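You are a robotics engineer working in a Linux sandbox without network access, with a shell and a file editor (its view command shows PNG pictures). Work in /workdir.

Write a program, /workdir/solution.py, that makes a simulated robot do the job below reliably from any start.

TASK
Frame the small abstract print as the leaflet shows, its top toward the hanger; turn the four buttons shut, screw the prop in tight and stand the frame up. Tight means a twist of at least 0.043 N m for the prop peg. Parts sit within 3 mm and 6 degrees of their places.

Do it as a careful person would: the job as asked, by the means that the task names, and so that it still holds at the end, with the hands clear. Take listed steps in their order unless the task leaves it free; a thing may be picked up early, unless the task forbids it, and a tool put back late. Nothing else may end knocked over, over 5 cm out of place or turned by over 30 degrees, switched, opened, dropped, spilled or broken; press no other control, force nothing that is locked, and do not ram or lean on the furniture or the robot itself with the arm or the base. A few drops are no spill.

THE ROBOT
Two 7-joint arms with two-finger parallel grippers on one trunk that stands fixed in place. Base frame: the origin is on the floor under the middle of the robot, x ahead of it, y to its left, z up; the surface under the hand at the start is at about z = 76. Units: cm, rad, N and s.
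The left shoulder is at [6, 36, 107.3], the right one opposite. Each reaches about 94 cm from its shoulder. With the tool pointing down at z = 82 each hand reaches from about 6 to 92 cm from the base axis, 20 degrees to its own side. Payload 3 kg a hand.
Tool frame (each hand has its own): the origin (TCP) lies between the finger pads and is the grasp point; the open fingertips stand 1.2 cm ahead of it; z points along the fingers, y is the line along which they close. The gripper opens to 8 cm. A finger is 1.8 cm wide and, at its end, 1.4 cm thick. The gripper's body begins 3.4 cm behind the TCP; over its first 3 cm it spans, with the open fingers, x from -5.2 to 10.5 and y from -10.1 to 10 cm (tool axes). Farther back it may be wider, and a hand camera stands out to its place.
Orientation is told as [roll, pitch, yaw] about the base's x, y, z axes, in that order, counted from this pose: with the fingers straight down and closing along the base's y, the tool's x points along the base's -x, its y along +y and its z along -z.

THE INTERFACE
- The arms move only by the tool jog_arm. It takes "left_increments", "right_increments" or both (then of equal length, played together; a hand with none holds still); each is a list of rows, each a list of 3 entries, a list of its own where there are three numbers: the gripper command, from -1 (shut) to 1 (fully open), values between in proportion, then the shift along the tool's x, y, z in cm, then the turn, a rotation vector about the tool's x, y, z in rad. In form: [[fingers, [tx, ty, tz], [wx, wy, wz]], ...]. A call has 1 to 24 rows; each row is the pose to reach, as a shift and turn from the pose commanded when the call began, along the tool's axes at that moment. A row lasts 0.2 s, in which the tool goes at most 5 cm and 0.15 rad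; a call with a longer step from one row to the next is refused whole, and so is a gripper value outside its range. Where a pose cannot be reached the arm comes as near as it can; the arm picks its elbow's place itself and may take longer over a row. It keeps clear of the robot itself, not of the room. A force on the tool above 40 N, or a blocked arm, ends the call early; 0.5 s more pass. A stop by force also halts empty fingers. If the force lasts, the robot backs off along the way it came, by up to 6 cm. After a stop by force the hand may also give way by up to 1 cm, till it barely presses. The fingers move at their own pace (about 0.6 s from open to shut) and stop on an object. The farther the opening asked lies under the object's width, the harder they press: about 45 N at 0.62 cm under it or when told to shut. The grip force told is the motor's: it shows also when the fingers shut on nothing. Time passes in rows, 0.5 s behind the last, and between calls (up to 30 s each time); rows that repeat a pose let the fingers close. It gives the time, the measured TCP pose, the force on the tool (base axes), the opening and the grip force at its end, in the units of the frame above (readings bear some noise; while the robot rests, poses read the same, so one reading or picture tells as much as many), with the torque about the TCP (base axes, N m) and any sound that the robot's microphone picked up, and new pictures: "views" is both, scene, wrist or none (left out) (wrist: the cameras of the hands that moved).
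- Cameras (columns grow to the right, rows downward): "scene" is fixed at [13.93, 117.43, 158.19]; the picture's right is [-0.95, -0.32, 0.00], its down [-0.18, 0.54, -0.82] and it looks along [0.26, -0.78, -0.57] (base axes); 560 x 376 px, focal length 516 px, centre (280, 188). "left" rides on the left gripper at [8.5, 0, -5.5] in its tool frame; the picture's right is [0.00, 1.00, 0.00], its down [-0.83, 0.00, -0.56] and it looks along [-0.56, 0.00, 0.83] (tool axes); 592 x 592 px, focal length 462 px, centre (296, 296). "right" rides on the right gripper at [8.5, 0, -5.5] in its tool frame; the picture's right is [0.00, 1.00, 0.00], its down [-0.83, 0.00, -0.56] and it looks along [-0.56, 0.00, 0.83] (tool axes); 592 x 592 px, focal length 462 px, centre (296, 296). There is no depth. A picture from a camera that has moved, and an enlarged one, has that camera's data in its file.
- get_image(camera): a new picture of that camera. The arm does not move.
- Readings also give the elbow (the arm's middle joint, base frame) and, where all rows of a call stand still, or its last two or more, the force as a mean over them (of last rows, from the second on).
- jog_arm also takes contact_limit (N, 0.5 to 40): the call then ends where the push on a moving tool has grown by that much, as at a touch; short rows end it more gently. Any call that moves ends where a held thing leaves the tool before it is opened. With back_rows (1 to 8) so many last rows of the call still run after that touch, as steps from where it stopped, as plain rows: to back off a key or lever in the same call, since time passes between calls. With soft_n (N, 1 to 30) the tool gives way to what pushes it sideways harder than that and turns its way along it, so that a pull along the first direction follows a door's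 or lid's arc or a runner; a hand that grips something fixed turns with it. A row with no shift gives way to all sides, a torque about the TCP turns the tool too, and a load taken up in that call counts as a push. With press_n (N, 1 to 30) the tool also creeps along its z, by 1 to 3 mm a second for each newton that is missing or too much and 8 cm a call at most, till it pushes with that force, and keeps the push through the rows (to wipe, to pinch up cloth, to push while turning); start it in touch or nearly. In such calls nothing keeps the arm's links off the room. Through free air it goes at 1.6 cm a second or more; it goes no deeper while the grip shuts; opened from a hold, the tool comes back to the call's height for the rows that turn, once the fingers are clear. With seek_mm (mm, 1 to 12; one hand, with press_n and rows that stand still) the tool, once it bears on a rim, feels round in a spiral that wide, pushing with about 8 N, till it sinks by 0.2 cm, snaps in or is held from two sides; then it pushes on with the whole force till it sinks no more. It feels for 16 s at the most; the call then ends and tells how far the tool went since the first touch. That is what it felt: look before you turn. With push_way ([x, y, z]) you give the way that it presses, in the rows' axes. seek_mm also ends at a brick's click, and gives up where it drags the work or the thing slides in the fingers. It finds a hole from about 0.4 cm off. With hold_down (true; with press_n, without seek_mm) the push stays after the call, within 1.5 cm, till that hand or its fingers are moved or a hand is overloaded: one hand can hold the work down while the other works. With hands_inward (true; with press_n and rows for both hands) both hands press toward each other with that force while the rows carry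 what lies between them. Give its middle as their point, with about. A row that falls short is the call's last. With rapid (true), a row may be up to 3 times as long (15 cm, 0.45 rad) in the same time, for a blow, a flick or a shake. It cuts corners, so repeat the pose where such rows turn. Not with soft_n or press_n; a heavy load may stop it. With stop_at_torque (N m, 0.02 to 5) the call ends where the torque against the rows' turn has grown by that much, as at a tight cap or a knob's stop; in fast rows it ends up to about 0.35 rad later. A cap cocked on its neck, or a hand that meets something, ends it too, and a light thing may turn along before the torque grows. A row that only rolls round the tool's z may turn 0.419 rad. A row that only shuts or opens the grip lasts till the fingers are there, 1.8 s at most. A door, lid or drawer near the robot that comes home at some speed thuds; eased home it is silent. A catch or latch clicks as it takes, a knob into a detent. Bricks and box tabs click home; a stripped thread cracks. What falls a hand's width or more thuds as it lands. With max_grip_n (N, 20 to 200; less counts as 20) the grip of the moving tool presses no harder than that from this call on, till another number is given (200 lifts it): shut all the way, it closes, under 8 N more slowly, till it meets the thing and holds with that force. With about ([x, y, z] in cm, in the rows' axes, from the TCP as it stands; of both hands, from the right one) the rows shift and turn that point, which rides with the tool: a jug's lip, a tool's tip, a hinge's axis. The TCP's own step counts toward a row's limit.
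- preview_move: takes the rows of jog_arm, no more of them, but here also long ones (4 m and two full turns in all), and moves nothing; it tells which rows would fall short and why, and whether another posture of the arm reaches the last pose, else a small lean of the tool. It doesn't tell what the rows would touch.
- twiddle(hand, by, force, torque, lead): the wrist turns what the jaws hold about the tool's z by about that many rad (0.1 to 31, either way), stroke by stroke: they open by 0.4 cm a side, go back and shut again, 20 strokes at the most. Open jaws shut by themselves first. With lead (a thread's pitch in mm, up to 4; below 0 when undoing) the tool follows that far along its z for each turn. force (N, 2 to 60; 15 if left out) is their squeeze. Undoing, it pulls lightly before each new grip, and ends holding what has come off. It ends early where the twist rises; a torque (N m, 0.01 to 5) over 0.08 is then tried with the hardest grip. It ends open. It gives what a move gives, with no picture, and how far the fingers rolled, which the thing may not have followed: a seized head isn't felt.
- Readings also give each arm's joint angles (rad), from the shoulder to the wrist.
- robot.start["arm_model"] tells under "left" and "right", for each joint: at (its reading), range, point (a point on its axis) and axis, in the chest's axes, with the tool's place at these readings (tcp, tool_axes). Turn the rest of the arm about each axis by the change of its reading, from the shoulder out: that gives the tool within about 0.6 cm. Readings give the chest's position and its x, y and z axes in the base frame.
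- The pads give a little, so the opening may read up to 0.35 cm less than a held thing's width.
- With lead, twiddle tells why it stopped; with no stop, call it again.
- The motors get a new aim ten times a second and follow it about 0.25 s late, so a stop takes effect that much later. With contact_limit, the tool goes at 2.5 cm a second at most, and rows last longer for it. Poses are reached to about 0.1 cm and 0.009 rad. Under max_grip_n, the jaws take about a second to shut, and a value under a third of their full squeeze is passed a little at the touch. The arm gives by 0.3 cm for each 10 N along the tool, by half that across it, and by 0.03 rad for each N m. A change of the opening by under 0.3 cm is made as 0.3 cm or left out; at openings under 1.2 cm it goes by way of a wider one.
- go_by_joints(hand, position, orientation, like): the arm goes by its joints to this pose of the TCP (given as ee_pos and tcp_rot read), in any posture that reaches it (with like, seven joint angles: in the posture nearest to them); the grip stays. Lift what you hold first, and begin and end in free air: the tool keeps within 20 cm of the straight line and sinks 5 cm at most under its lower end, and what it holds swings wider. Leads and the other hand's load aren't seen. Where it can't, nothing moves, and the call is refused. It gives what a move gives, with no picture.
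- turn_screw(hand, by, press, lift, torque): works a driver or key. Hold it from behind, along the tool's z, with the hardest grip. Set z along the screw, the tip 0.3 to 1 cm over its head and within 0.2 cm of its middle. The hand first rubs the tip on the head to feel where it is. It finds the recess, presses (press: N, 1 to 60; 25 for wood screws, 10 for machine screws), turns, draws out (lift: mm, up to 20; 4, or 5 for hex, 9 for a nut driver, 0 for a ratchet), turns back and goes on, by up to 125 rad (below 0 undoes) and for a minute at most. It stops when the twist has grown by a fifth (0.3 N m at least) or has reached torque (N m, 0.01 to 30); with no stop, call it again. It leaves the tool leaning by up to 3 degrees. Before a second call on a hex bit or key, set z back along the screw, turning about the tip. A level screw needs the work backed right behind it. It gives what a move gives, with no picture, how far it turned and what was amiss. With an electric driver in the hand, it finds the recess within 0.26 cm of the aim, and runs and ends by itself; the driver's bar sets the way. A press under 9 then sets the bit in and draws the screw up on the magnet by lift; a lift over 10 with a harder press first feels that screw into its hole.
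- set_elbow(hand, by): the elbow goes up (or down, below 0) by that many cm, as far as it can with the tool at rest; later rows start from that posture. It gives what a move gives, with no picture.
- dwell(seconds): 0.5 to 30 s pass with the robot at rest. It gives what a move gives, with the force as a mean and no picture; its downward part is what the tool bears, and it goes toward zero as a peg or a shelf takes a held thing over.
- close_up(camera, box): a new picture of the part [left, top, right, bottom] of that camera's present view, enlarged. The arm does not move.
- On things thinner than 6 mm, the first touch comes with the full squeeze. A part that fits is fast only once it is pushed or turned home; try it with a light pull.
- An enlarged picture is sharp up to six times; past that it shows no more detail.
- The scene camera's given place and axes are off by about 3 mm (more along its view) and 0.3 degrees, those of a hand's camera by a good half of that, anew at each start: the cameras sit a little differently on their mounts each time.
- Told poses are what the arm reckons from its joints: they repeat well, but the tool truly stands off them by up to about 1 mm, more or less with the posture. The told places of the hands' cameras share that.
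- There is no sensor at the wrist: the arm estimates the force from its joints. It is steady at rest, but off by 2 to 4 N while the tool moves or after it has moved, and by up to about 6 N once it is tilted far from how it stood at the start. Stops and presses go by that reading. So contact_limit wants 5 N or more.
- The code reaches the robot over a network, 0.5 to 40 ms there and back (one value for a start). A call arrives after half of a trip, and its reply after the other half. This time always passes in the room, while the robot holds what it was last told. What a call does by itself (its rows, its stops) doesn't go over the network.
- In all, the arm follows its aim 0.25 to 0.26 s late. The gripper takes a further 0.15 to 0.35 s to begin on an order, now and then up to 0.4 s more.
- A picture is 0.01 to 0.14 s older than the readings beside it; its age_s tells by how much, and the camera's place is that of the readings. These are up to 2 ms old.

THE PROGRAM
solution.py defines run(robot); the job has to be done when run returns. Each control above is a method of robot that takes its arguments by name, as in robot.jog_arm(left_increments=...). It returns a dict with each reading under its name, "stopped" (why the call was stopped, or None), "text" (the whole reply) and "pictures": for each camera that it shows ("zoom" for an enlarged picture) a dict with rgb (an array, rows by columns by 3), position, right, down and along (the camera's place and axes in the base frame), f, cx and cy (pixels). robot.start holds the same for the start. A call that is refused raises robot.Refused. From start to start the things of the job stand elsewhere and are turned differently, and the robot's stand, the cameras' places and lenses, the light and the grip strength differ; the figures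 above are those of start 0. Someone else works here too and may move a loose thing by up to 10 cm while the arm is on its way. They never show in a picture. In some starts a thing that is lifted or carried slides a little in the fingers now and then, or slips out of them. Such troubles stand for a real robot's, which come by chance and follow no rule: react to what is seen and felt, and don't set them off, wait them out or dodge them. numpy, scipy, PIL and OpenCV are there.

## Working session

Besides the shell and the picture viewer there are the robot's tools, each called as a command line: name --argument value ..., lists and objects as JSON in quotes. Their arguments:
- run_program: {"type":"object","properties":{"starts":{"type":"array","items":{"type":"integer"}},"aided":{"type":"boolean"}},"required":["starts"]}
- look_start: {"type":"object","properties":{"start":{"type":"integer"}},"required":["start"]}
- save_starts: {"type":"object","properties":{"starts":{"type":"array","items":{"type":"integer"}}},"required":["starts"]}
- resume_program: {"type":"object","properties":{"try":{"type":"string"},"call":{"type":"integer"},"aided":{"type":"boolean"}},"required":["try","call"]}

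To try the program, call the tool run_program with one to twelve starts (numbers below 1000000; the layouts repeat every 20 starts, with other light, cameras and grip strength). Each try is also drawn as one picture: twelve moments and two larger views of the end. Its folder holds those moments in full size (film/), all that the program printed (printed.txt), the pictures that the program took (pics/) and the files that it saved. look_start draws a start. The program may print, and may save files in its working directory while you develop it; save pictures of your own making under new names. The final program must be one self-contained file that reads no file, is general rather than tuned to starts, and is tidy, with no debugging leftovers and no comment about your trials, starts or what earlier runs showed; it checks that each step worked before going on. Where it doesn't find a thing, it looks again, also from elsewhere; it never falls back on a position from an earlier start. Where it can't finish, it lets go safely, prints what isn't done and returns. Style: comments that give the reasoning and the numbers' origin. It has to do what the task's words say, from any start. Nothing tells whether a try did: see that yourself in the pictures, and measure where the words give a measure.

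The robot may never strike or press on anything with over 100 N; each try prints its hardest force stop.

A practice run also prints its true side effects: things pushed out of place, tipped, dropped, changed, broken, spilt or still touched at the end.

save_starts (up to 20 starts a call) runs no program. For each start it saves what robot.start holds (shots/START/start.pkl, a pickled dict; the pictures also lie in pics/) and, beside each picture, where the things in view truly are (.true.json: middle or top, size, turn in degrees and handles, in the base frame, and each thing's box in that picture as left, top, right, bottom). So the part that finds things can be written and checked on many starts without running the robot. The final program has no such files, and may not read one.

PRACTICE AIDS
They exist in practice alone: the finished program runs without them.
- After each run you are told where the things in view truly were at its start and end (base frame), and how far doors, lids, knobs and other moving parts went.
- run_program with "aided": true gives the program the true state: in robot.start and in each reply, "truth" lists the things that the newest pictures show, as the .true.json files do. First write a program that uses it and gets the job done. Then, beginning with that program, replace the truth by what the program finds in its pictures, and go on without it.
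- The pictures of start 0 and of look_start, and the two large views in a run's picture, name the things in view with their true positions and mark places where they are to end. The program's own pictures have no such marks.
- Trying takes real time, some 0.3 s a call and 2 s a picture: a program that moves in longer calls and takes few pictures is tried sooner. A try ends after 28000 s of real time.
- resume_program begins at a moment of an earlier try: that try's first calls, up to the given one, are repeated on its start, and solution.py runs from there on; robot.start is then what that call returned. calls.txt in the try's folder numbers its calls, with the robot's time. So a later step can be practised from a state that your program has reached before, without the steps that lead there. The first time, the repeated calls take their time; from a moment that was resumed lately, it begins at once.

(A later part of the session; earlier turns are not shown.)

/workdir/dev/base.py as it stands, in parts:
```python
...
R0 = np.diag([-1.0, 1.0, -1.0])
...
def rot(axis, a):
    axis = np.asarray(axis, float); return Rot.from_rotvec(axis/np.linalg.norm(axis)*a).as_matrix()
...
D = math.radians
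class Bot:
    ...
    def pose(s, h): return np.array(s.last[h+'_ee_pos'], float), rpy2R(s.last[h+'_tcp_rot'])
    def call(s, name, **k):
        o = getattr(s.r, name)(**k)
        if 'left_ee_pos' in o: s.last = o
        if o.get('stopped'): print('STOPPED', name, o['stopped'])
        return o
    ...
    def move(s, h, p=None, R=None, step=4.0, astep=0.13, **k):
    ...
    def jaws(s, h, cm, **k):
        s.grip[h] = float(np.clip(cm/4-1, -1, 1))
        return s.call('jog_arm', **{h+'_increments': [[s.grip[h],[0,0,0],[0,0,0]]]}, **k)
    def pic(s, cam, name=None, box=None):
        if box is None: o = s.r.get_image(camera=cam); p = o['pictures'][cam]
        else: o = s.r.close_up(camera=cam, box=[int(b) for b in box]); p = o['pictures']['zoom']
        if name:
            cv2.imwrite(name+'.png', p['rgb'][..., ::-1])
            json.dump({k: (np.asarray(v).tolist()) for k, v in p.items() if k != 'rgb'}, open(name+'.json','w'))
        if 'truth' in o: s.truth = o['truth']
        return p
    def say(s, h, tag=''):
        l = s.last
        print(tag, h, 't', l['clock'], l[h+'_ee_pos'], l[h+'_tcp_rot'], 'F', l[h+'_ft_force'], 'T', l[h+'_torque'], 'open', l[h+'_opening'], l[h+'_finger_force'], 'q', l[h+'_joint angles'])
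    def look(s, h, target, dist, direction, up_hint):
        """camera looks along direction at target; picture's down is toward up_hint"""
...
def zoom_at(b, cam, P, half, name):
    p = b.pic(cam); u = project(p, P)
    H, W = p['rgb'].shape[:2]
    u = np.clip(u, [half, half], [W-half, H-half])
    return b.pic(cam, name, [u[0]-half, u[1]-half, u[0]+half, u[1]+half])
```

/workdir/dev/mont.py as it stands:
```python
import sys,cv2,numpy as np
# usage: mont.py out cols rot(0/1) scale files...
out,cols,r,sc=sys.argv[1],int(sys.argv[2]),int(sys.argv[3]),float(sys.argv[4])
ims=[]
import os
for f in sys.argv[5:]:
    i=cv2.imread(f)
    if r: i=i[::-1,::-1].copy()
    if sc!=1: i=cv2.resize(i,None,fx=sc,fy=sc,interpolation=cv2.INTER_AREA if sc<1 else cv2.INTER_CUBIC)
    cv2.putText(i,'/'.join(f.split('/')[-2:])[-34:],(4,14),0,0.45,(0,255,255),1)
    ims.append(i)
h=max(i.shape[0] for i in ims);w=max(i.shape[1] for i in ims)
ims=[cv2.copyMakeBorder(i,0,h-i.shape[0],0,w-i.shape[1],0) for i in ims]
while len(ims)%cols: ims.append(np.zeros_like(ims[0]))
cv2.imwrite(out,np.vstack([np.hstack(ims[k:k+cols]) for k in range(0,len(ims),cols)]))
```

View /workdir/pics/m.png

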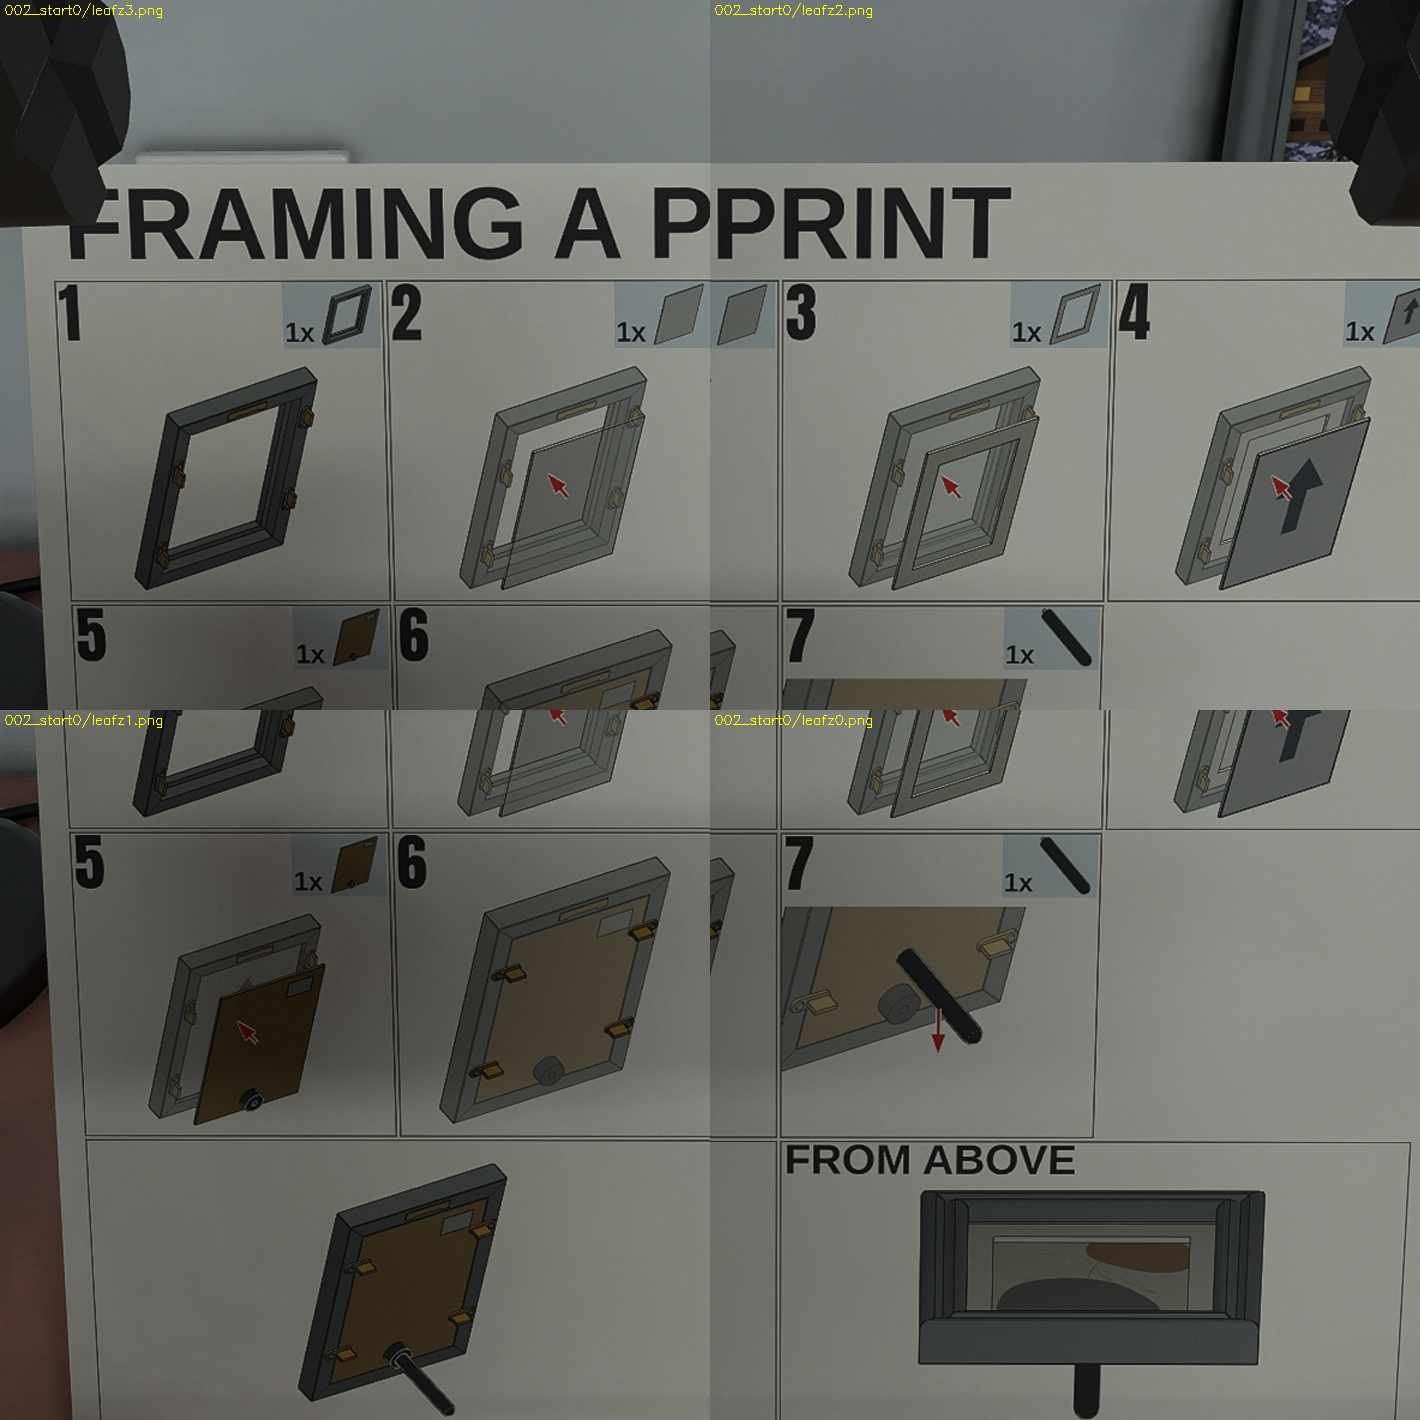

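View /workdir/pics/m2.png

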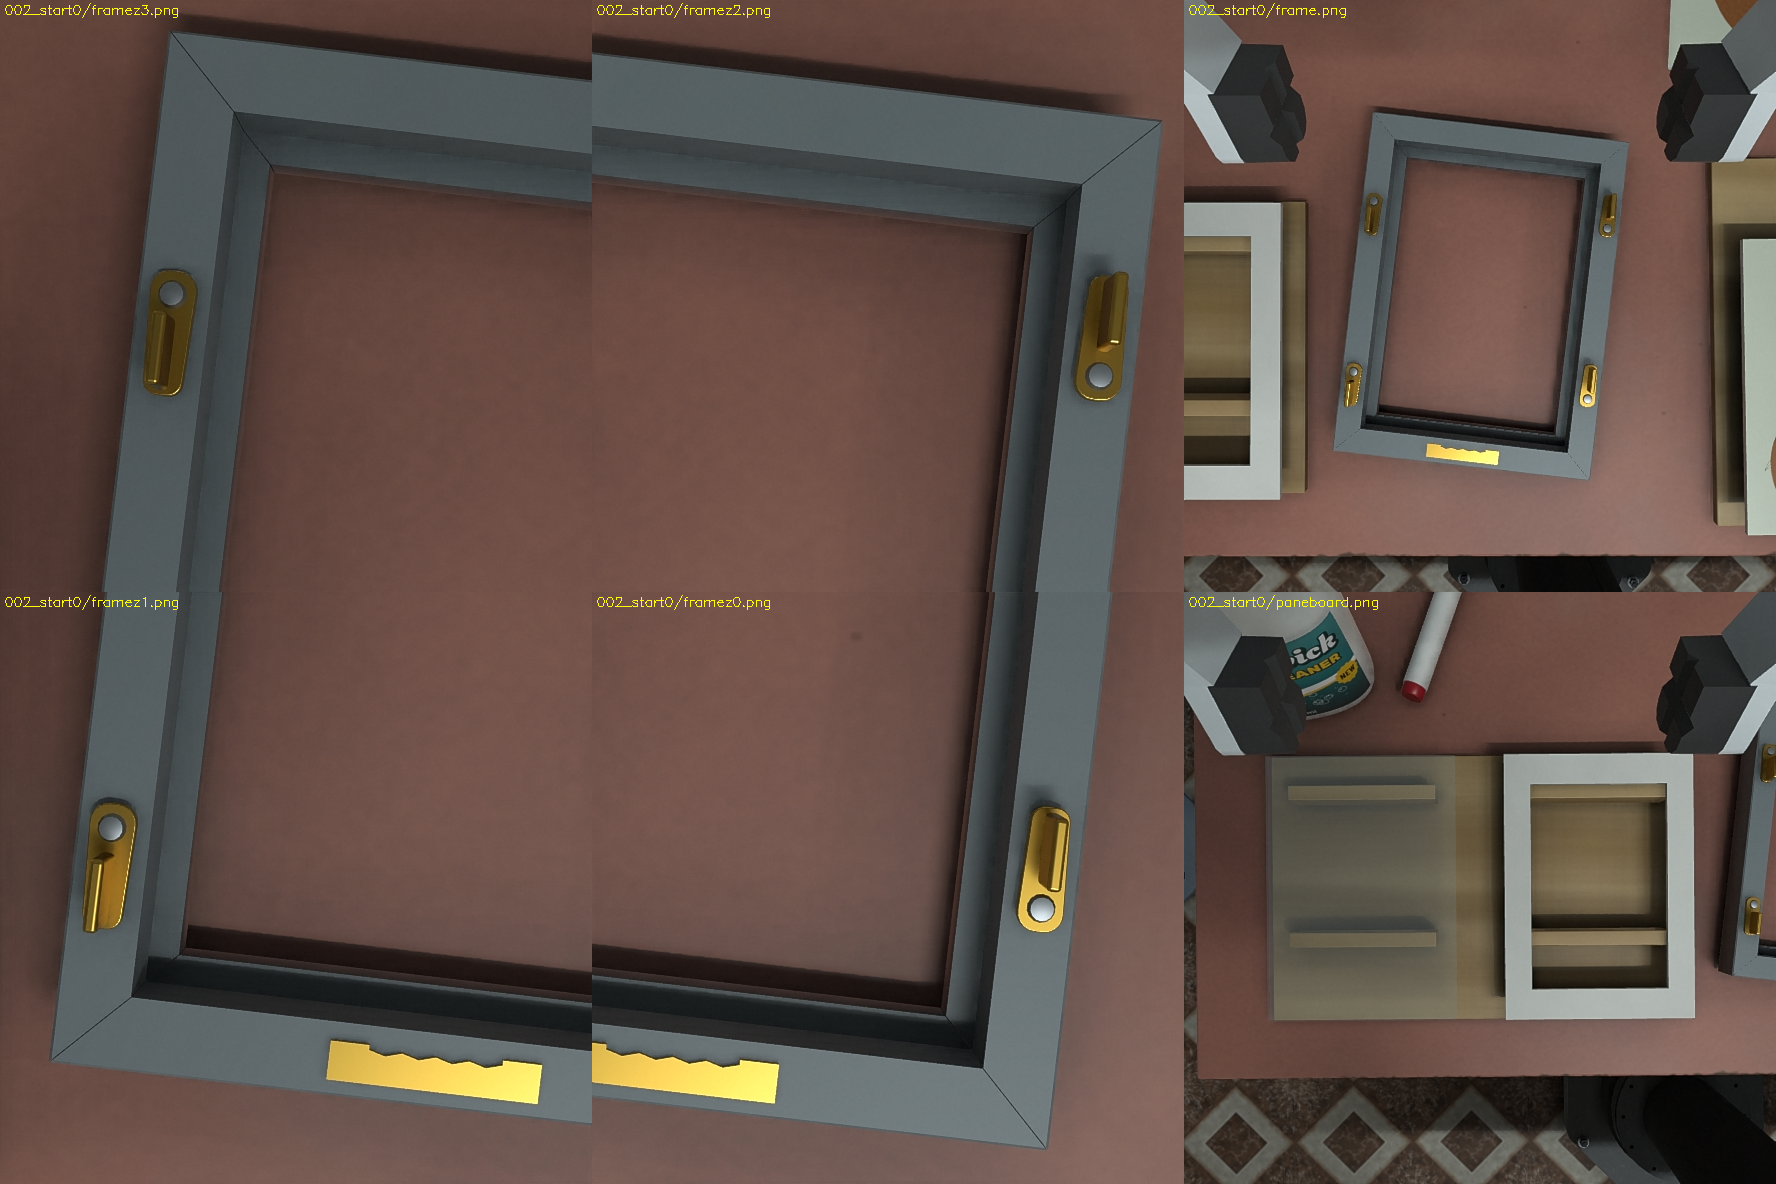

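```bash
cd /workdir; cat > dev/e2.py <<'EOF'
def run(robot):
    b = Bot(robot)
    # right: side views of the print board
    b.move('right', [50,-25,105], R0)
    b.look('right', [52,-15,78], 30, [0,0.8,-0.6], [0,0,1])
    b.say('right')
    b.pic('right','pb_side')
    zoom_at(b,'right',[58.8,-14.5,80.7],90,'peg_side')
    zoom_at(b,'right',[53.5,-22.7,79.5],50,'boss_side')
    b.move('right', [50,-25,105], R0)
    b.look('right', [54,-19,79], 22, [0,0,-1], [1,0,0])
    zoom_at(b,'right',[53.5,-22.7,79.9],50,'boss_top')
    zoom_at(b,'right',[58.8,-14.5,82],80,'peg_top')
    b.move('right', [50,-25,105], R0)
    b.move('left', [45,25,105], R0)
    b.look('left', [46,16,77], 26, [0.8,0,-0.6], [0,0,1])
    b.say('left')
    b.pic('left','fr_front')
    zoom_at(b,'left',[41.5,24.5,77.5],70,'fr_corner')
    zoom_at(b,'left',[40.0,9,77.5],70,'fr_corner2')
    zoom_at(b,'left',[61.0,20,77.5],60,'fr_corner3')
    b.move('left', [45,25,105], R0)
    b.look('left', [42,42,78], 28, [0.85,0,-0.5], [0,0,1])
    b.say('left')
    b.pic('left','pane_front')
    zoom_at(b,'left',[39.0,40,78],70,'mount_corner')
    b.move('left', [45,25,108], R0)
    # fingers of the right hand, seen by the left camera
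    b.move('right', [50,-8,100], rot(Z,D(90))@R0)
    b.look('left', [50,-8,101], 28, [0,-1,0], [0,0,1])
    b.say('left'); b.say('right')
    b.pic('left','hand_side')
    zoom_at(b,'left',[50,-8,101],130,'fing_open')
    b.jaws('right',0)
    zoom_at(b,'left',[50,-8,101],70,'fing_shut')
    b.move('right', [50,-12,100], R0)
    b.jaws('right',8)
    b.say('right')
    b.pic('left','hand_side2')
    zoom_at(b,'left',[50,-8,101],70,'fing_side')
EOF
cat dev/base.py dev/e2.py > solution.py
```

```text
(no output)
```

run_program --starts '[0]'

```text
start 0: the program ran to its end; ended at 38 s after 42 calls; force stops 0; side effects: none; picture: runs/003_start0/film.png
truly, at the start (base frame, cm): small photo frame middle [51.3, 15.6, 77.1], turned 83.0 degrees; small pane middle [48.0, 50.0, 78.7], turned -90.0 degrees; window mount middle [48.0, 34.0, 78.7], turned -90.0 degrees; small abstract print middle [45.9, -6.7, 78.7], turned -89.0 degrees; small backing board middle [46.1, -22.7, 79.2], turned 91.0 degrees; prop peg middle [58.8, -14.5, 80.7], turned -89.0 degrees; spray bottle trigger middle [62.4, 58.6, 98.5], turned to -0.0 degrees (shut 0.0, open 20.0); spray bottle middle [63.0, 55.0, 89.5], turned -80.0 degrees; lower right turn button middle [56.1, 22.3, 78.6], turned to 0.0 degrees (shut 0.0, open 180.0); checked cloth middle [69.9, -23.2, 76.6], its own corners [[76.4, -27.8, 76.5], [78.1, -30.6, 76.3], [78.7, -30.0, 76.1], [70.2, -22.1, 77.0]], 26% lying open; dry-wipe marker middle [67.6, 44.6, 76.9], turned -108.0 degrees; sand abstract print middle [80.7, -8.3, 76.0], its own corners [[66.5, 3.1, 76.0], [65.2, -17.9, 76.0], [94.9, -19.6, 76.0], [96.1, 1.3, 76.0]], 100% lying open; kitten print middle [80.9, -8.1, 76.1], its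 own corners [[66.6, 3.1, 76.1], [65.5, -17.9, 76.1], [95.1, -19.4, 76.1], [96.2, 1.6, 76.1]], 100% lying open; rust abstract print middle [81.1, -8.0, 76.1], its own corners [[66.7, 3.1, 76.1], [65.7, -17.9, 76.1], [95.4, -19.2, 76.1], [96.4, 1.8, 76.1]], 100% lying open; pane board middle [48.0, 42.0, 77.3], turned -90.0 degrees; marker cap middle [72.5, 43.0, 76.9], turned -108.0 degrees
truly, at the end (base frame, cm): small photo frame middle [51.3, 15.6, 77.1], turned 83.0 degrees; small pane middle [48.0, 50.0, 78.7], turned -90.0 degrees; window mount middle [48.0, 34.0, 78.7], turned -90.0 degrees; small abstract print middle [45.9, -6.7, 78.7], turned -89.0 degrees; small backing board middle [46.1, -22.7, 79.2], turned 91.0 degrees; prop peg middle [58.8, -14.5, 80.7], turned -89.0 degrees; print board middle [48.5, -14.7, 77.6], turned -89.0 degrees; upper left turn button middle [46.0, 8.9, 78.6], turned to 0.0 degrees (shut 0.0, open 180.0); lower left turn button middle [56.4, 7.7, 78.6], turned to 0.0 degrees (shut 0.0, open 180.0); lower right turn button middle [56.1, 22.3, 78.6], turned to 0.0 degrees (shut 0.0, open 180.0); upper right turn button middle [45.7, 23.5, 78.6], turned to 0.0 degrees (shut 0.0, open 180.0); checked cloth middle [69.9, -23.2, 76.6], its own corners [[76.4, -27.8, 76.5], [78.1, -30.6, 76.3], [78.7, -30.0, 76.1], [70.2, -22.1, 77.0]], 26% lying open; right table drawer middle [54.7, -28.3, 67.1], slid to 0.0 (shut 0.0, open 34.0); sand abstract print middle [80.7, -8.3, 76.0], its own corners [[66.5, 3.1, 76.0], [65.2, -17.9, 76.0], [94.9, -19.6, 76.0], [96.1, 1.3, 76.0]], 100% lying open; kitten print middle [80.9, -8.1, 76.1], its own corners [[66.6, 3.1, 76.1], [65.5, -17.9, 76.1], [95.1, -19.4, 76.1], [96.2, 1.6, 76.1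]], 100% lying open; rust abstract print middle [81.1, -8.0, 76.1], its own corners [[66.7, 3.1, 76.1], [65.7, -17.9, 76.1], [95.4, -19.2, 76.1], [96.4, 1.8, 76.1]], 100% lying open
truly, parts that move: spray bottle trigger turns from 0 (shut) to 20 (open) degrees: -0 at the start, -0 to -0 on the way, -0 at the end; lower right turn button turns from 0 (shut) to 180 (open) degrees: 0 at the start, 0 to 0 on the way, 0 at the end; upper right turn button turns from 0 (shut) to 180 (open) degrees: 0 at the start, 0 to 0 on the way, 0 at the end; right table drawer slides from 0 (shut) to 340 (open) mm: 0 at the start, 0 to 0 on the way, 0 at the end; upper left turn button turns from 0 (shut) to 180 (open) degrees: 0 at the start, 0 to 0 on the way, 0 at the end; lower left turn button turns from 0 (shut) to 180 (open) degrees: 0 at the start, 0 to 0 on the way, 0 at the end; left table drawer slides from 0 (shut) to 340 (open) mm: 0 at the start, 0 to 0 on the way, 0 at the end
 right t 6.4 [51.89, -29.21, 93.57] [0.001, -0.326, 1.569] F [1.4, 0.0, 0.2] T [-0.04, 0.24, 0.16] open 8.0 0.1 q [0.393, -0.028, -0.319, 2.501, 0.499, 0.707, -1.885]
 left t 17.2 [34.89, 16.03, 90.19] [-0.001, -0.326, 0.003] F [1.0, -0.1, -0.2] T [-0.04, 0.46, 0.2] open 8.0 0.0 q [0.094, -0.358, 0.642, 3.033, -0.021, 0.154, 0.756]
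  short left [ 7.33 -7.13  6.02] 0.19 clock: 22.2
left_ee_pos: [35.23, 34.87, 96.89]
left_tcp_rot: [0.003, -0.253, -0.002]
left_ft_force: [1.4, -0.3, 1.9]
left_torque: [-0.07, 0.59, 0.12]
left_opening: 8.0
left_finger_force: 0.1
left_joint angles: [-0.946, -1.721, 1.208, 3.032, 1.41, 1.587, -0.826]
left_elbow: [-6.28, 5.8, 105.51]
left 
 left t 22.2 [35.23, 34.87, 96.89] [0.003, -0.253, -0.002] F [1.4, -0.3, 1.9] T [-0.07, 0.59, 0.12] open 8.0 0.1 q [-0.946, -1.721, 1.208, 3.032, 1.41, 1.587, -0.826]
 left t 31.1 [49.89, 10.55, 104.92] [0.0, -0.972, -1.579] F [0.3, -0.3, -0.9] T [-0.31, 0.24, 0.16] open 8.0 0.0 q [-1.21, -0.726, 1.295, 2.417, 1.644, 1.632, -2.182]
 right t 31.1 [49.89, -8.08, 100.03] [0.002, -0.007, 1.571] F [-0.3, -1.0, -0.1] T [0.03, -0.13, 0.0] open 8.0 0.0 q [0.44, 0.003, 0.126, 2.26, 0.007, 0.876, -1.011]
 right t 37.6 [49.95, -11.98, 100.04] [-0.005, -0.002, -0.001] F [-0.2, -0.8, 2.0] T [0.22, 0.09, 0.1] open 8.0 0.0 q [0.38, -0.051, 0.12, 2.323, 0.002, 0.869, 0.501]
```

```bash
cd /workdir; R=runs/003_start0; python3 dev/mont.py pics/m.png 3 1 1 $R/pb_side.png $R/peg_side.png $R/boss_side.png $R/boss_top.png $R/peg_top.png $R/fr_front.png $R/fr_corner.png $R/fr_corner2.png $R/fr_corner3.png;  python3 dev/mont.py pics/m2.png 3 1 1 $R/hand_side.png $R/fing_open.png $R/fing_shut.png $R/hand_side2.png $R/fing_side.png $R/mount_corner.png
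```

```text
(no output)
```

View /workdir/pics/m.png

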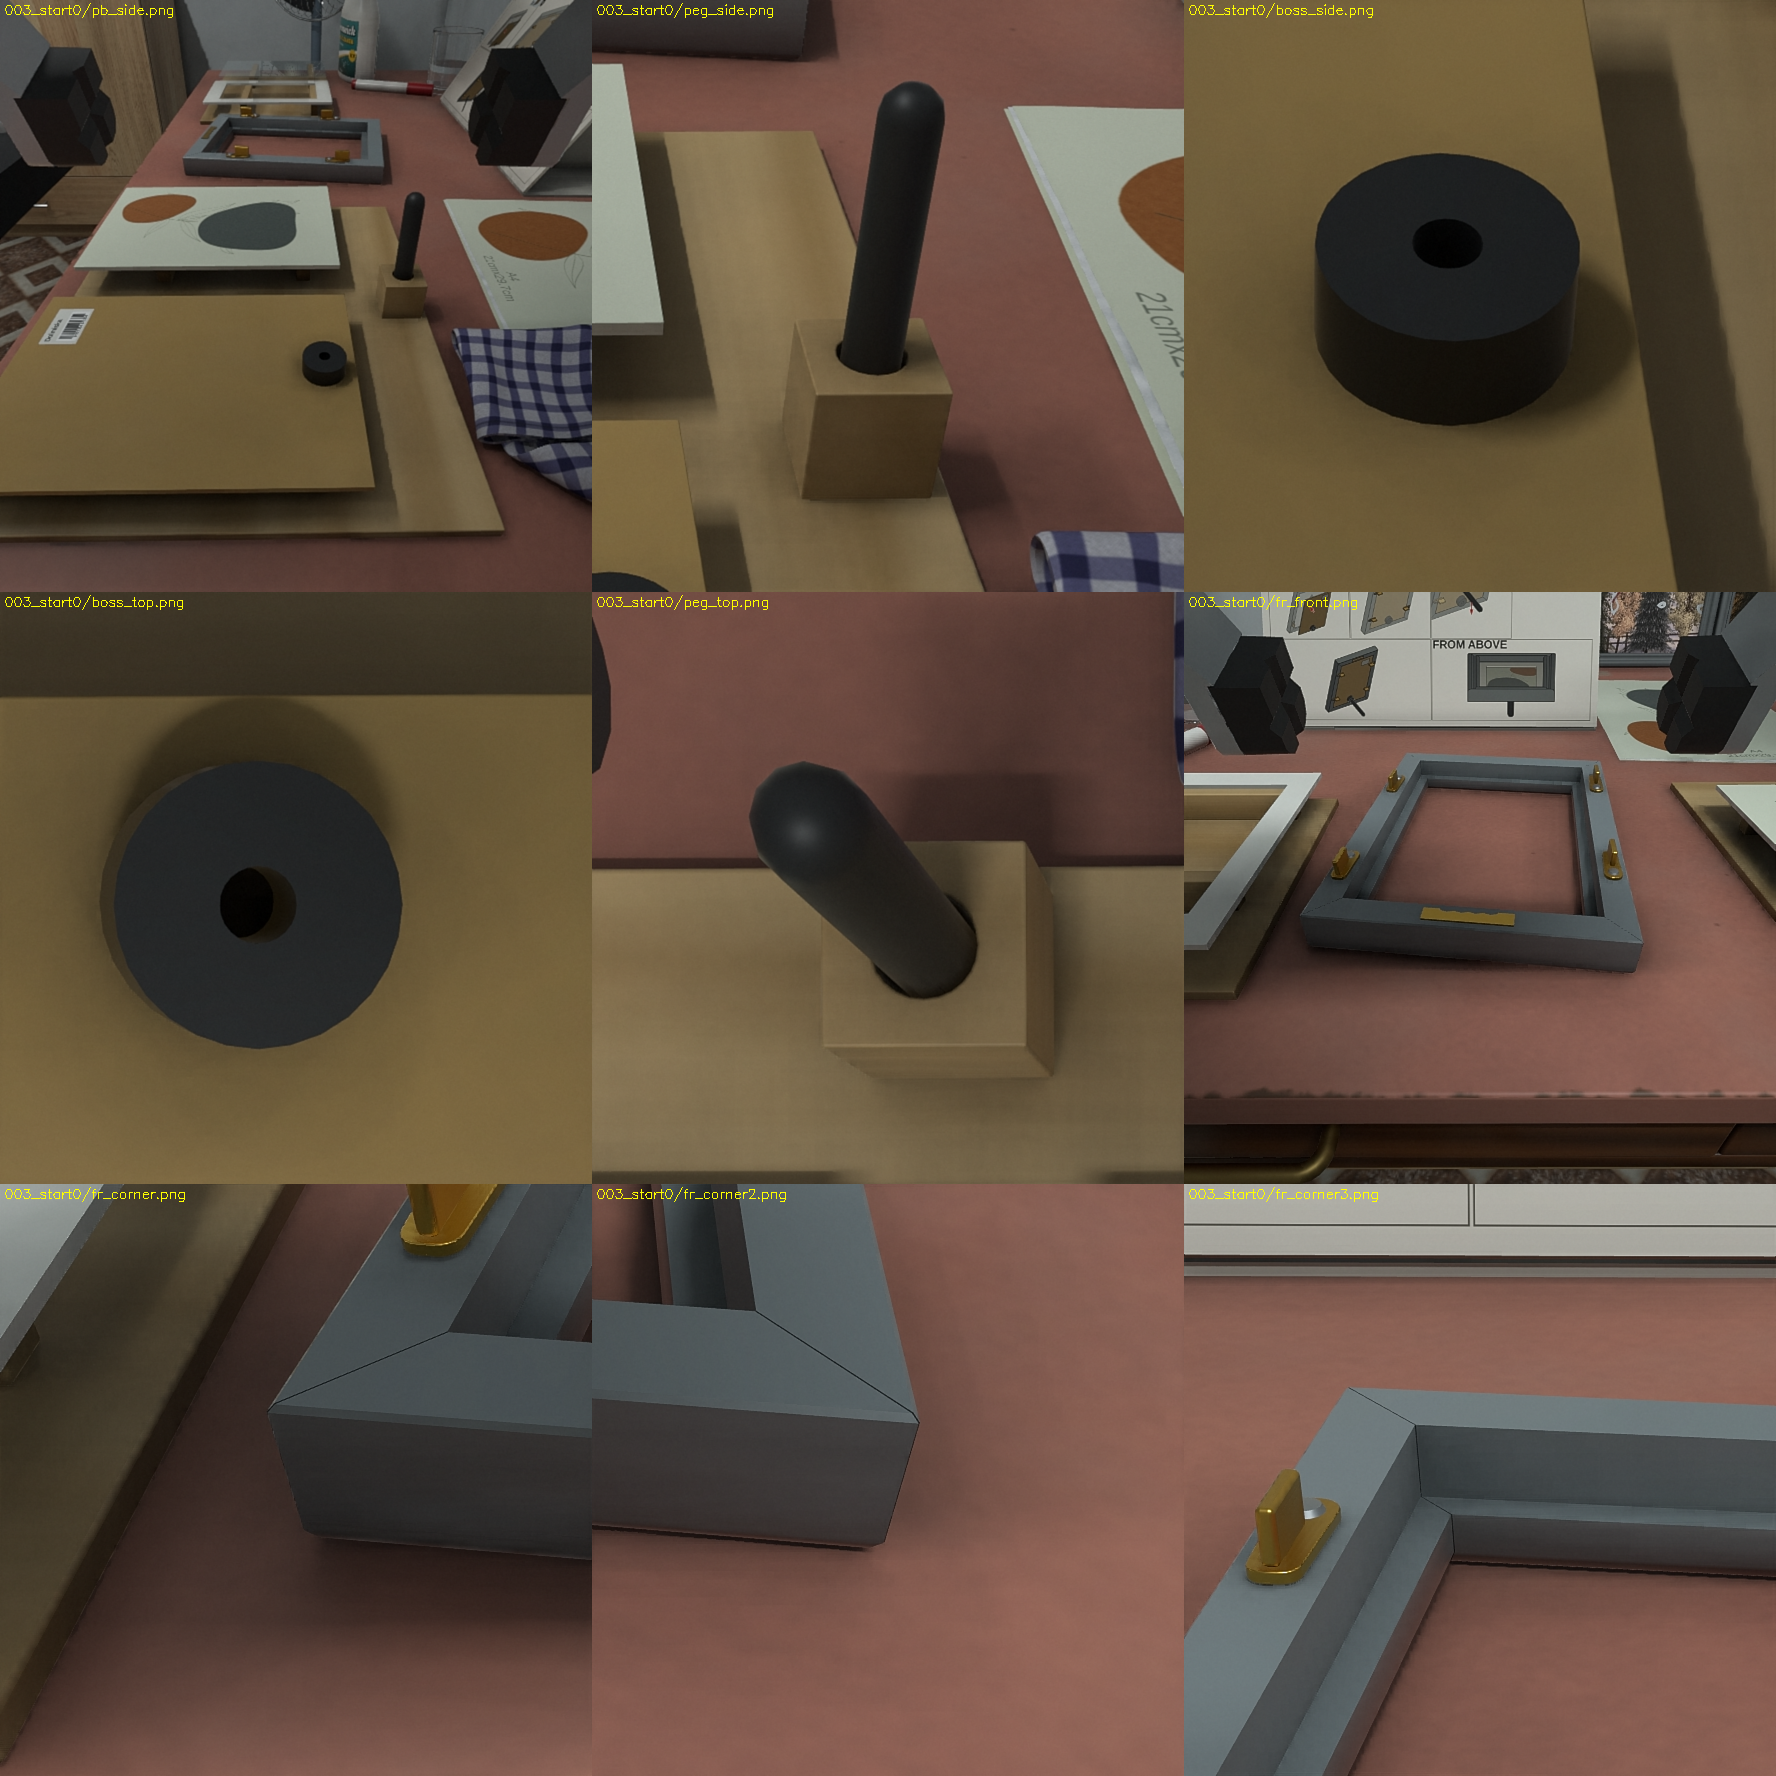

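View /workdir/pics/m2.png

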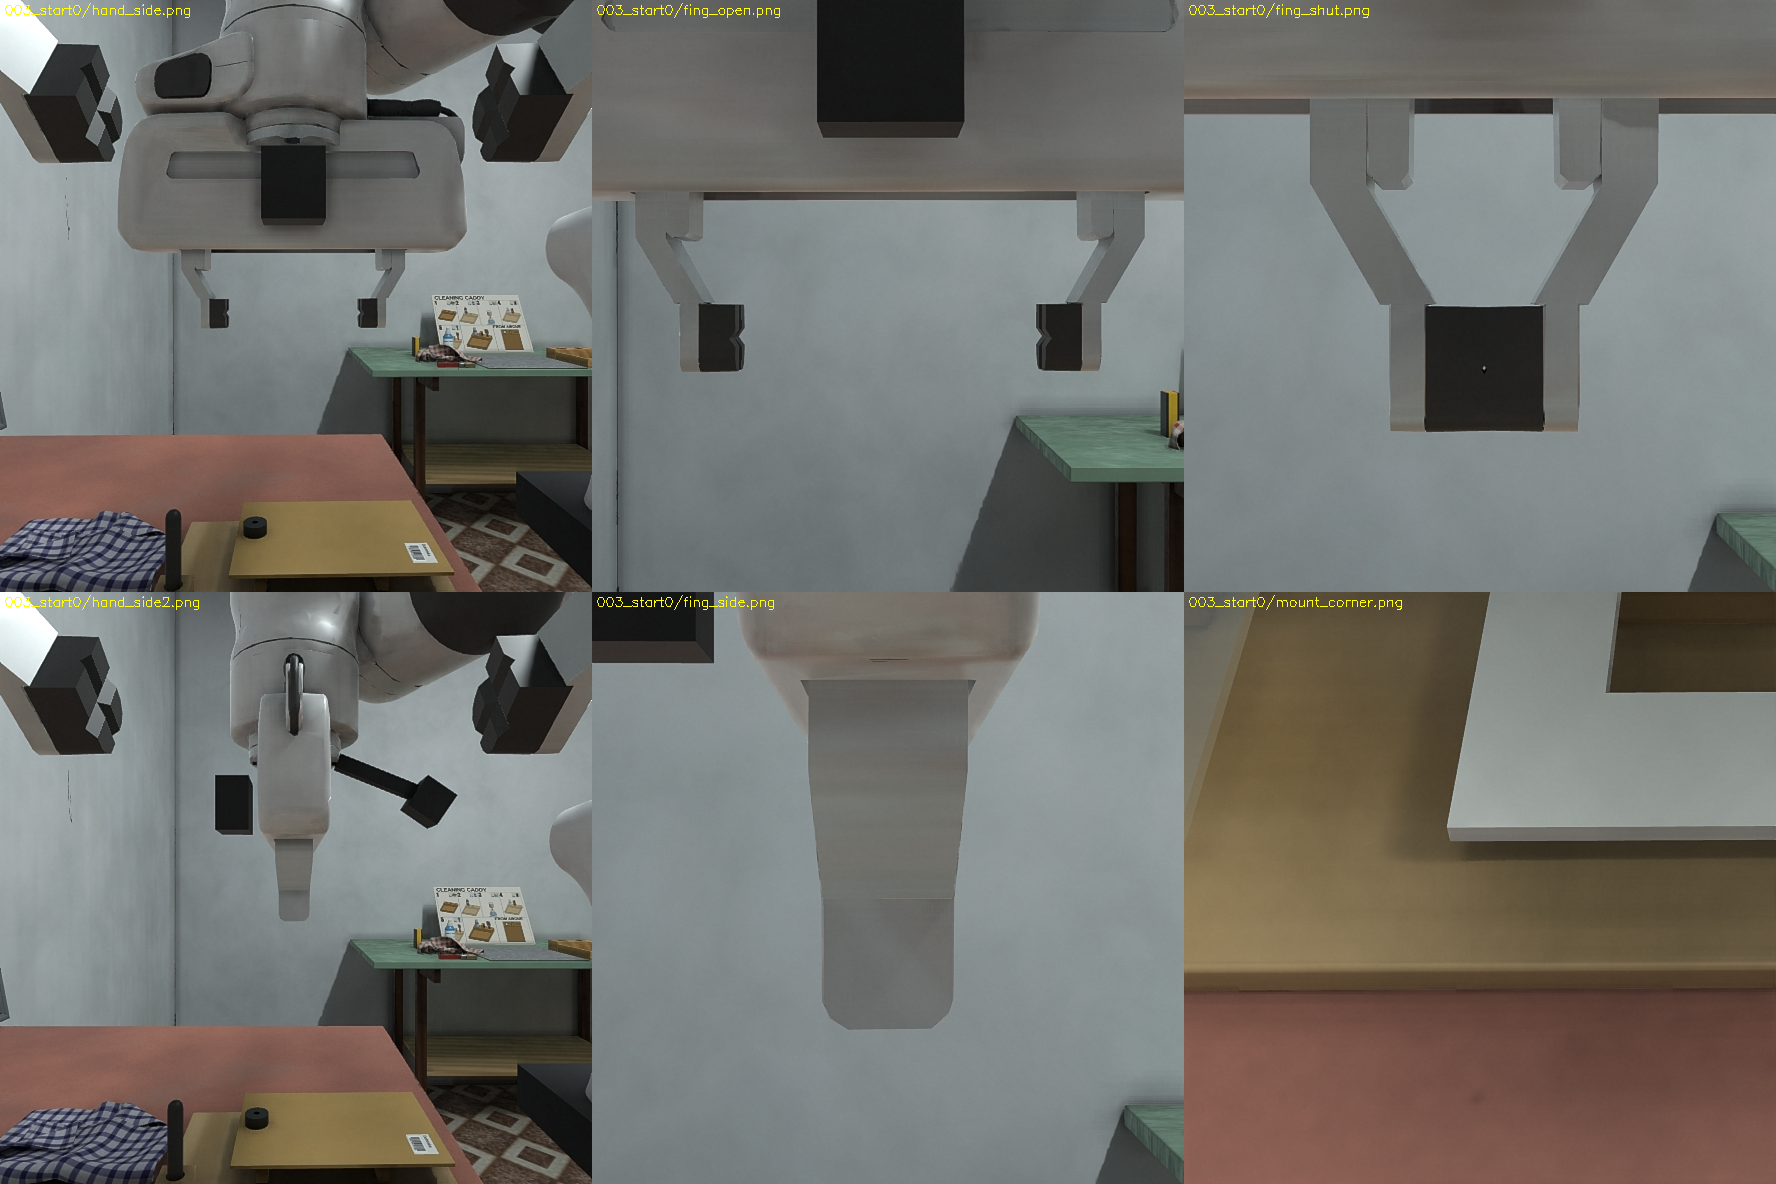

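```bash
cd /workdir; grep -h "desk lamp\|leaflet\|tumbler" all_truth.txt; grep -B22 "desk lamp" all_truth.txt | grep "\-\-\-\|bottle \[" ; cat > dev/meas.py <<'EOF'
import json,numpy as np
def cam(f): return json.load(open(f))
def ray(c,u,v,flip=True,W=592):
    if flip: u,v=W-1-u,W-1-v
    d=np.array(c['along'])+np.array(c['right'])*(u+.5-c['cx'])/c['f']+np.array(c['down'])*(v+.5-c['cy'])/c['f']
    return np.array(c['position']),d
def onz(c,u,v,z):
    o,d=ray(c,u,v); return o+d*(z-o[2])/d[2]
def atxy(c,u,v,P):
    o,d=ray(c,u,v); t=((P[:2]-o[:2])@d[:2])/(d[:2]@d[:2]); return o+d*t
if __name__=='__main__':
    R='runs/002_start0/'
    c3,c2,c1,c0=[cam(R+f'framez{i}.json') for i in (3,2,1,0)]
    z=78.2
    O=[onz(c3,170,31,z),onz(c2,1162-592,121,z),onz(c0,1047-592,1149-592,z),onz(c1,51,1060-592,z)]
    I=[onz(c3,235,112,z),onz(c2,1081-592,185,z),onz(c0,983-592,1068-592,z),onz(c1,133,997-592,z)]
    L=[onz(c3,273,166,76.9),onz(c2,1033-592,228,76.9),onz(c0,946-592,1016-592,76.9),onz(c1,181,955-592,76.9)]
    for Q in (O,I,L): print(np.round(Q,2), [round(np.linalg.norm(Q[i]-Q[(i+1)%4]),2) for i in range(4)], np.mean(Q,0))
    R='runs/003_start0/'
    c=cam(R+'fr_corner3.json')
    a=onz(c,1416-1184,1425-1184,78.2); print('rebate top',a,'floor',atxy(c,1421-1184,1497-1184,a))
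    b=atxy(c,1421-1184,1497-1184,a); l=onz(c,1452-1184,1514-1184,b[2]); print('lip',l,atxy(c,1454-1184,1553-1184,l))
    t=onz(c,1268-1184,1562-1184,78.4); print('tab foot',t,'top',atxy(c,1264-1184,1505-1184,t))
    c=cam(R+'boss_top.json')
    p=[onz(c,u,v-592,79.9) for u,v in [(114,905),(402,905),(220,905),(296,905),(258,905)]]; print('boss',np.round(p,2), 'edge',onz(c,258,696-592,78.9))
    c=cam(R+'fr_corner2.json')
    a=onz(c,918-592,1422-1184,78.1); print('outer',a,atxy(c,885-592,1540-1184,a))
    R='runs/002_start0/'
    c=cam(R+'paneboard.json')
    for n,u,v,z in [('rail',1288,786,78.6),('rail',1436,799,78.6),('rail',1290,933,78.6),('rail',1436,946,78.6),('pane',1272,756,78.9),('pane',1456,1019,78.9),('mount',1504,754,78.9),('mount',1695,1017,78.9),('win',1530,785,78.9),('win',1668,988,78.9),('edge',1400,1077,76),('edge',1198,900,76)]:
        print(n,np.round(onz(c,u-1184,v-592,z),2))
EOF
python3 dev/meas.py
```

```text
   tumbler [88.0, 36.0, 80.6] [8.0, 7.8, 9.2] -90.0 [76.0, 85.2]   
   framing leaflet [75.0, 6.8, 88.4] [35.0, 18.3, 24.8] -90.0 [76.0, 100.8]   
   tumbler [78.0, 36.0, 80.6] [8.0, 7.8, 9.2] -90.0 [76.0, 85.2]   
   framing leaflet [80.1, 6.2, 88.4] [35.0, 18.3, 24.8] -91.0 [76.0, 100.8]   
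   tumbler [63.0, 41.0, 80.6] [8.0, 7.8, 9.2] -90.0 [76.0, 85.2]   
   tumbler [78.0, 36.0, 80.6] [8.0, 7.8, 9.2] -90.0 [76.0, 85.2]   
   tumbler [63.0, 31.0, 80.6] [8.0, 7.8, 9.2] -90.0 [76.0, 85.2]   
   tumbler [73.0, 41.0, 80.6] [8.0, 7.8, 9.2] -90.0 [76.0, 85.2]   
   desk lamp [81.6, 47.5, 98.8] [17.0, 37.4, 45.6] -78.0 [76.0, 121.6]   
--- 18
   spray bottle [58.0, 50.0, 89.5] [11.1, 5.8, 27.0] -80.0 [76.0, 103.0]   
[[62.81 22.3  78.2 ]
 [61.01  6.44 78.2 ]
 [40.07  8.8  78.2 ]
 [41.89 24.65 78.2 ]] [np.float64(15.97), np.float64(21.08), np.float64(15.95), np.float64(21.05)] [51.44714355 15.54551591 78.2       ]
[[61.12 20.93 78.2 ]
 [59.66  8.13 78.2 ]
 [41.75 10.14 78.2 ]
 [43.21 22.94 78.2 ]] [np.float64(12.88), np.float64(18.02), np.float64(12.88), np.float64(18.02)] [51.43485384 15.53763342 78.2       ]
[[60.39 20.32 76.9 ]
 [59.09  8.84 76.9 ]
 [42.45 10.7  76.9 ]
 [43.76 22.23 76.9 ]] [np.float64(11.56), np.float64(16.74), np.float64(11.6), np.float64(16.73)] [51.42228004 15.52486677 76.9       ]
rebate top [61.41897356 20.98531981 78.2       ] floor [61.41725533 20.99796858 76.94180725]
lip [60.73278961 20.4128471  76.94180725] [60.73116099 20.42615346 76.24571293]
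tab foot [55.75914852 22.52074512 78.4       ] top [55.7681731  22.47760792 79.27228424]
boss [[ 53.32 -21.32  79.9 ]
 [ 53.34 -23.53  79.9 ]
 [ 53.33 -22.14  79.9 ]
 [ 53.33 -22.72  79.9 ]
 [ 53.33 -22.43  79.9 ]] edge [ 54.98218831 -22.58421291  78.9       ]
outer [40.22997193  8.71819986 78.1       ] [40.22074824  8.69934077 76.27520957]
rail [55.08 55.01 78.6 ]
rail [54.15 44.96 78.6 ]
rail [45.08 54.93 78.6 ]
rail [44.15 45.01 78.6 ]
pane [57.04 55.96 78.9 ]
pane [39.26 43.65 78.9 ]
mount [57.1  40.33 78.9 ]
mount [39.31 27.54 78.9 ]
win [55.   38.59 78.9 ]
win [41.28 29.36 78.9 ]
edge [34.17 47.95 76.  ]
edge [47.29 62.76 76.  ]grep: warning: stray \ before -
grep: warning: stray \ before -
```

```bash
cd /workdir; cat >> dev/base.py <<'EOF'
def follow(b, h, way, **k):
    """way: list of (p, R, opening); one row each"""
    for i in range(0, len(way), 24):
        p0, Ra = b.pose(h)
        rows = [[float(np.clip(w/4-1,-1,1)), (Ra.T@(np.asarray(p)-p0)).tolist(), Rot.from_matrix(Ra.T@R).as_rotvec().tolist()] for p,R,w in way[i:i+24]]
        o = b.call('jog_arm', **{h+'_increments': rows}, **k)
        b.grip[h] = rows[-1][0]
        if o['stopped']: break
    return o
def things(tr): return {t['name']: t for t in tr}
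def tell(b, *names):
    T = things(b.truth)
    for n in names:
        for k,t in T.items():
            if n in k: print('   ', k, {a:v for a,v in t.items() if a in ('centre','yaw','tilt','foot_top_z','now','size')})
def toolR(u, th, cam):
    """tool z along u, pitched down by th; camera (tool x) on the side cam"""
    z = u*math.cos(th) - Z*math.sin(th)
    x = np.cross(Z, u); x = x if x@cam > 0 else -x
    return np.array([x, np.cross(z, x), z]).T
def scoop_pose(E, u, th, w, over, cam):
    """the lower pad bears at E, over cm behind its tip"""
    R = toolR(u, th, cam); n = u*math.sin(th) + Z*math.cos(th)
    return E + n*w/2 + R[:,2]*(over-1.2), R, w
EOF
cat > dev/e3.py <<'EOF'
def run(robot):
    b = Bot(robot); b.truth = robot.start['truth']
    T = things(b.truth)
    t = T['small pane']; c = np.array(t['centre']); c[2] = 78.6
    u = rot(Z, D(t['yaw']))@X
    E = c - u*6.35
    h='left'; cam=-X
    b.move('right',[40,-10,105],R0)
    b.look('right',[48,45,80],55,[0.25,0.9,-0.3],[0,0,1])
    def snap(n):
        b.say(h,n); zoom_at(b,'scene',c+Z*3,80,'s_'+n); b.pic('right','r_'+n); tell(b,'small pane','pane board')
    th0=D(60); th1=D(38); ov=1.3
    b.move(h,[48,45,104],R0)
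    p,R,w = scoop_pose(E-u*1.2,u,th0,8,ov,cam)
    b.move(h,p+Z*10,R); b.move(h,p+Z*2,R); b.move(h,p,R,step=0.5)
    snap('0')
    p,R,w = scoop_pose(E,u,th0,8,ov,cam)
    b.move(h,p,R,step=0.3)
    snap('1')
    piv = E+u*11.35
    def at(al,th,w): return scoop_pose(piv+11.35*(-u*math.cos(al)+Z*math.sin(al)),u,th,w,ov,cam)
    follow(b,h,[at(D(10)*s, th0+(D(50)-th0)*s, 8) for s in np.linspace(0,1,9)[1:]])
    snap('2')
    follow(b,h,[at(D(10)+D(18)*s, D(50)+(th1-D(50))*s, 8) for s in np.linspace(0,1,11)[1:]])
    snap('3')
    follow(b,h,[at(D(28)+D(8)*s, th1, 8-7*s) for s in np.linspace(0,1,15)[1:]])
    snap('4')
    b.jaws(h,0)
    snap('5')
    p,R=b.pose(h); b.move(h,p+Z*6,R,step=1)
    snap('6')
    b.call('dwell',seconds=10)
    snap('7')
EOF
cat dev/base.py dev/e3.py > solution.py; cat > dev/last.sh <<'EOF'
#!/bin/bash
ls -d /workdir/runs/* | tail -${1:-1}
EOF
chmod +x dev/last.sh
```

```text
(no output)
```

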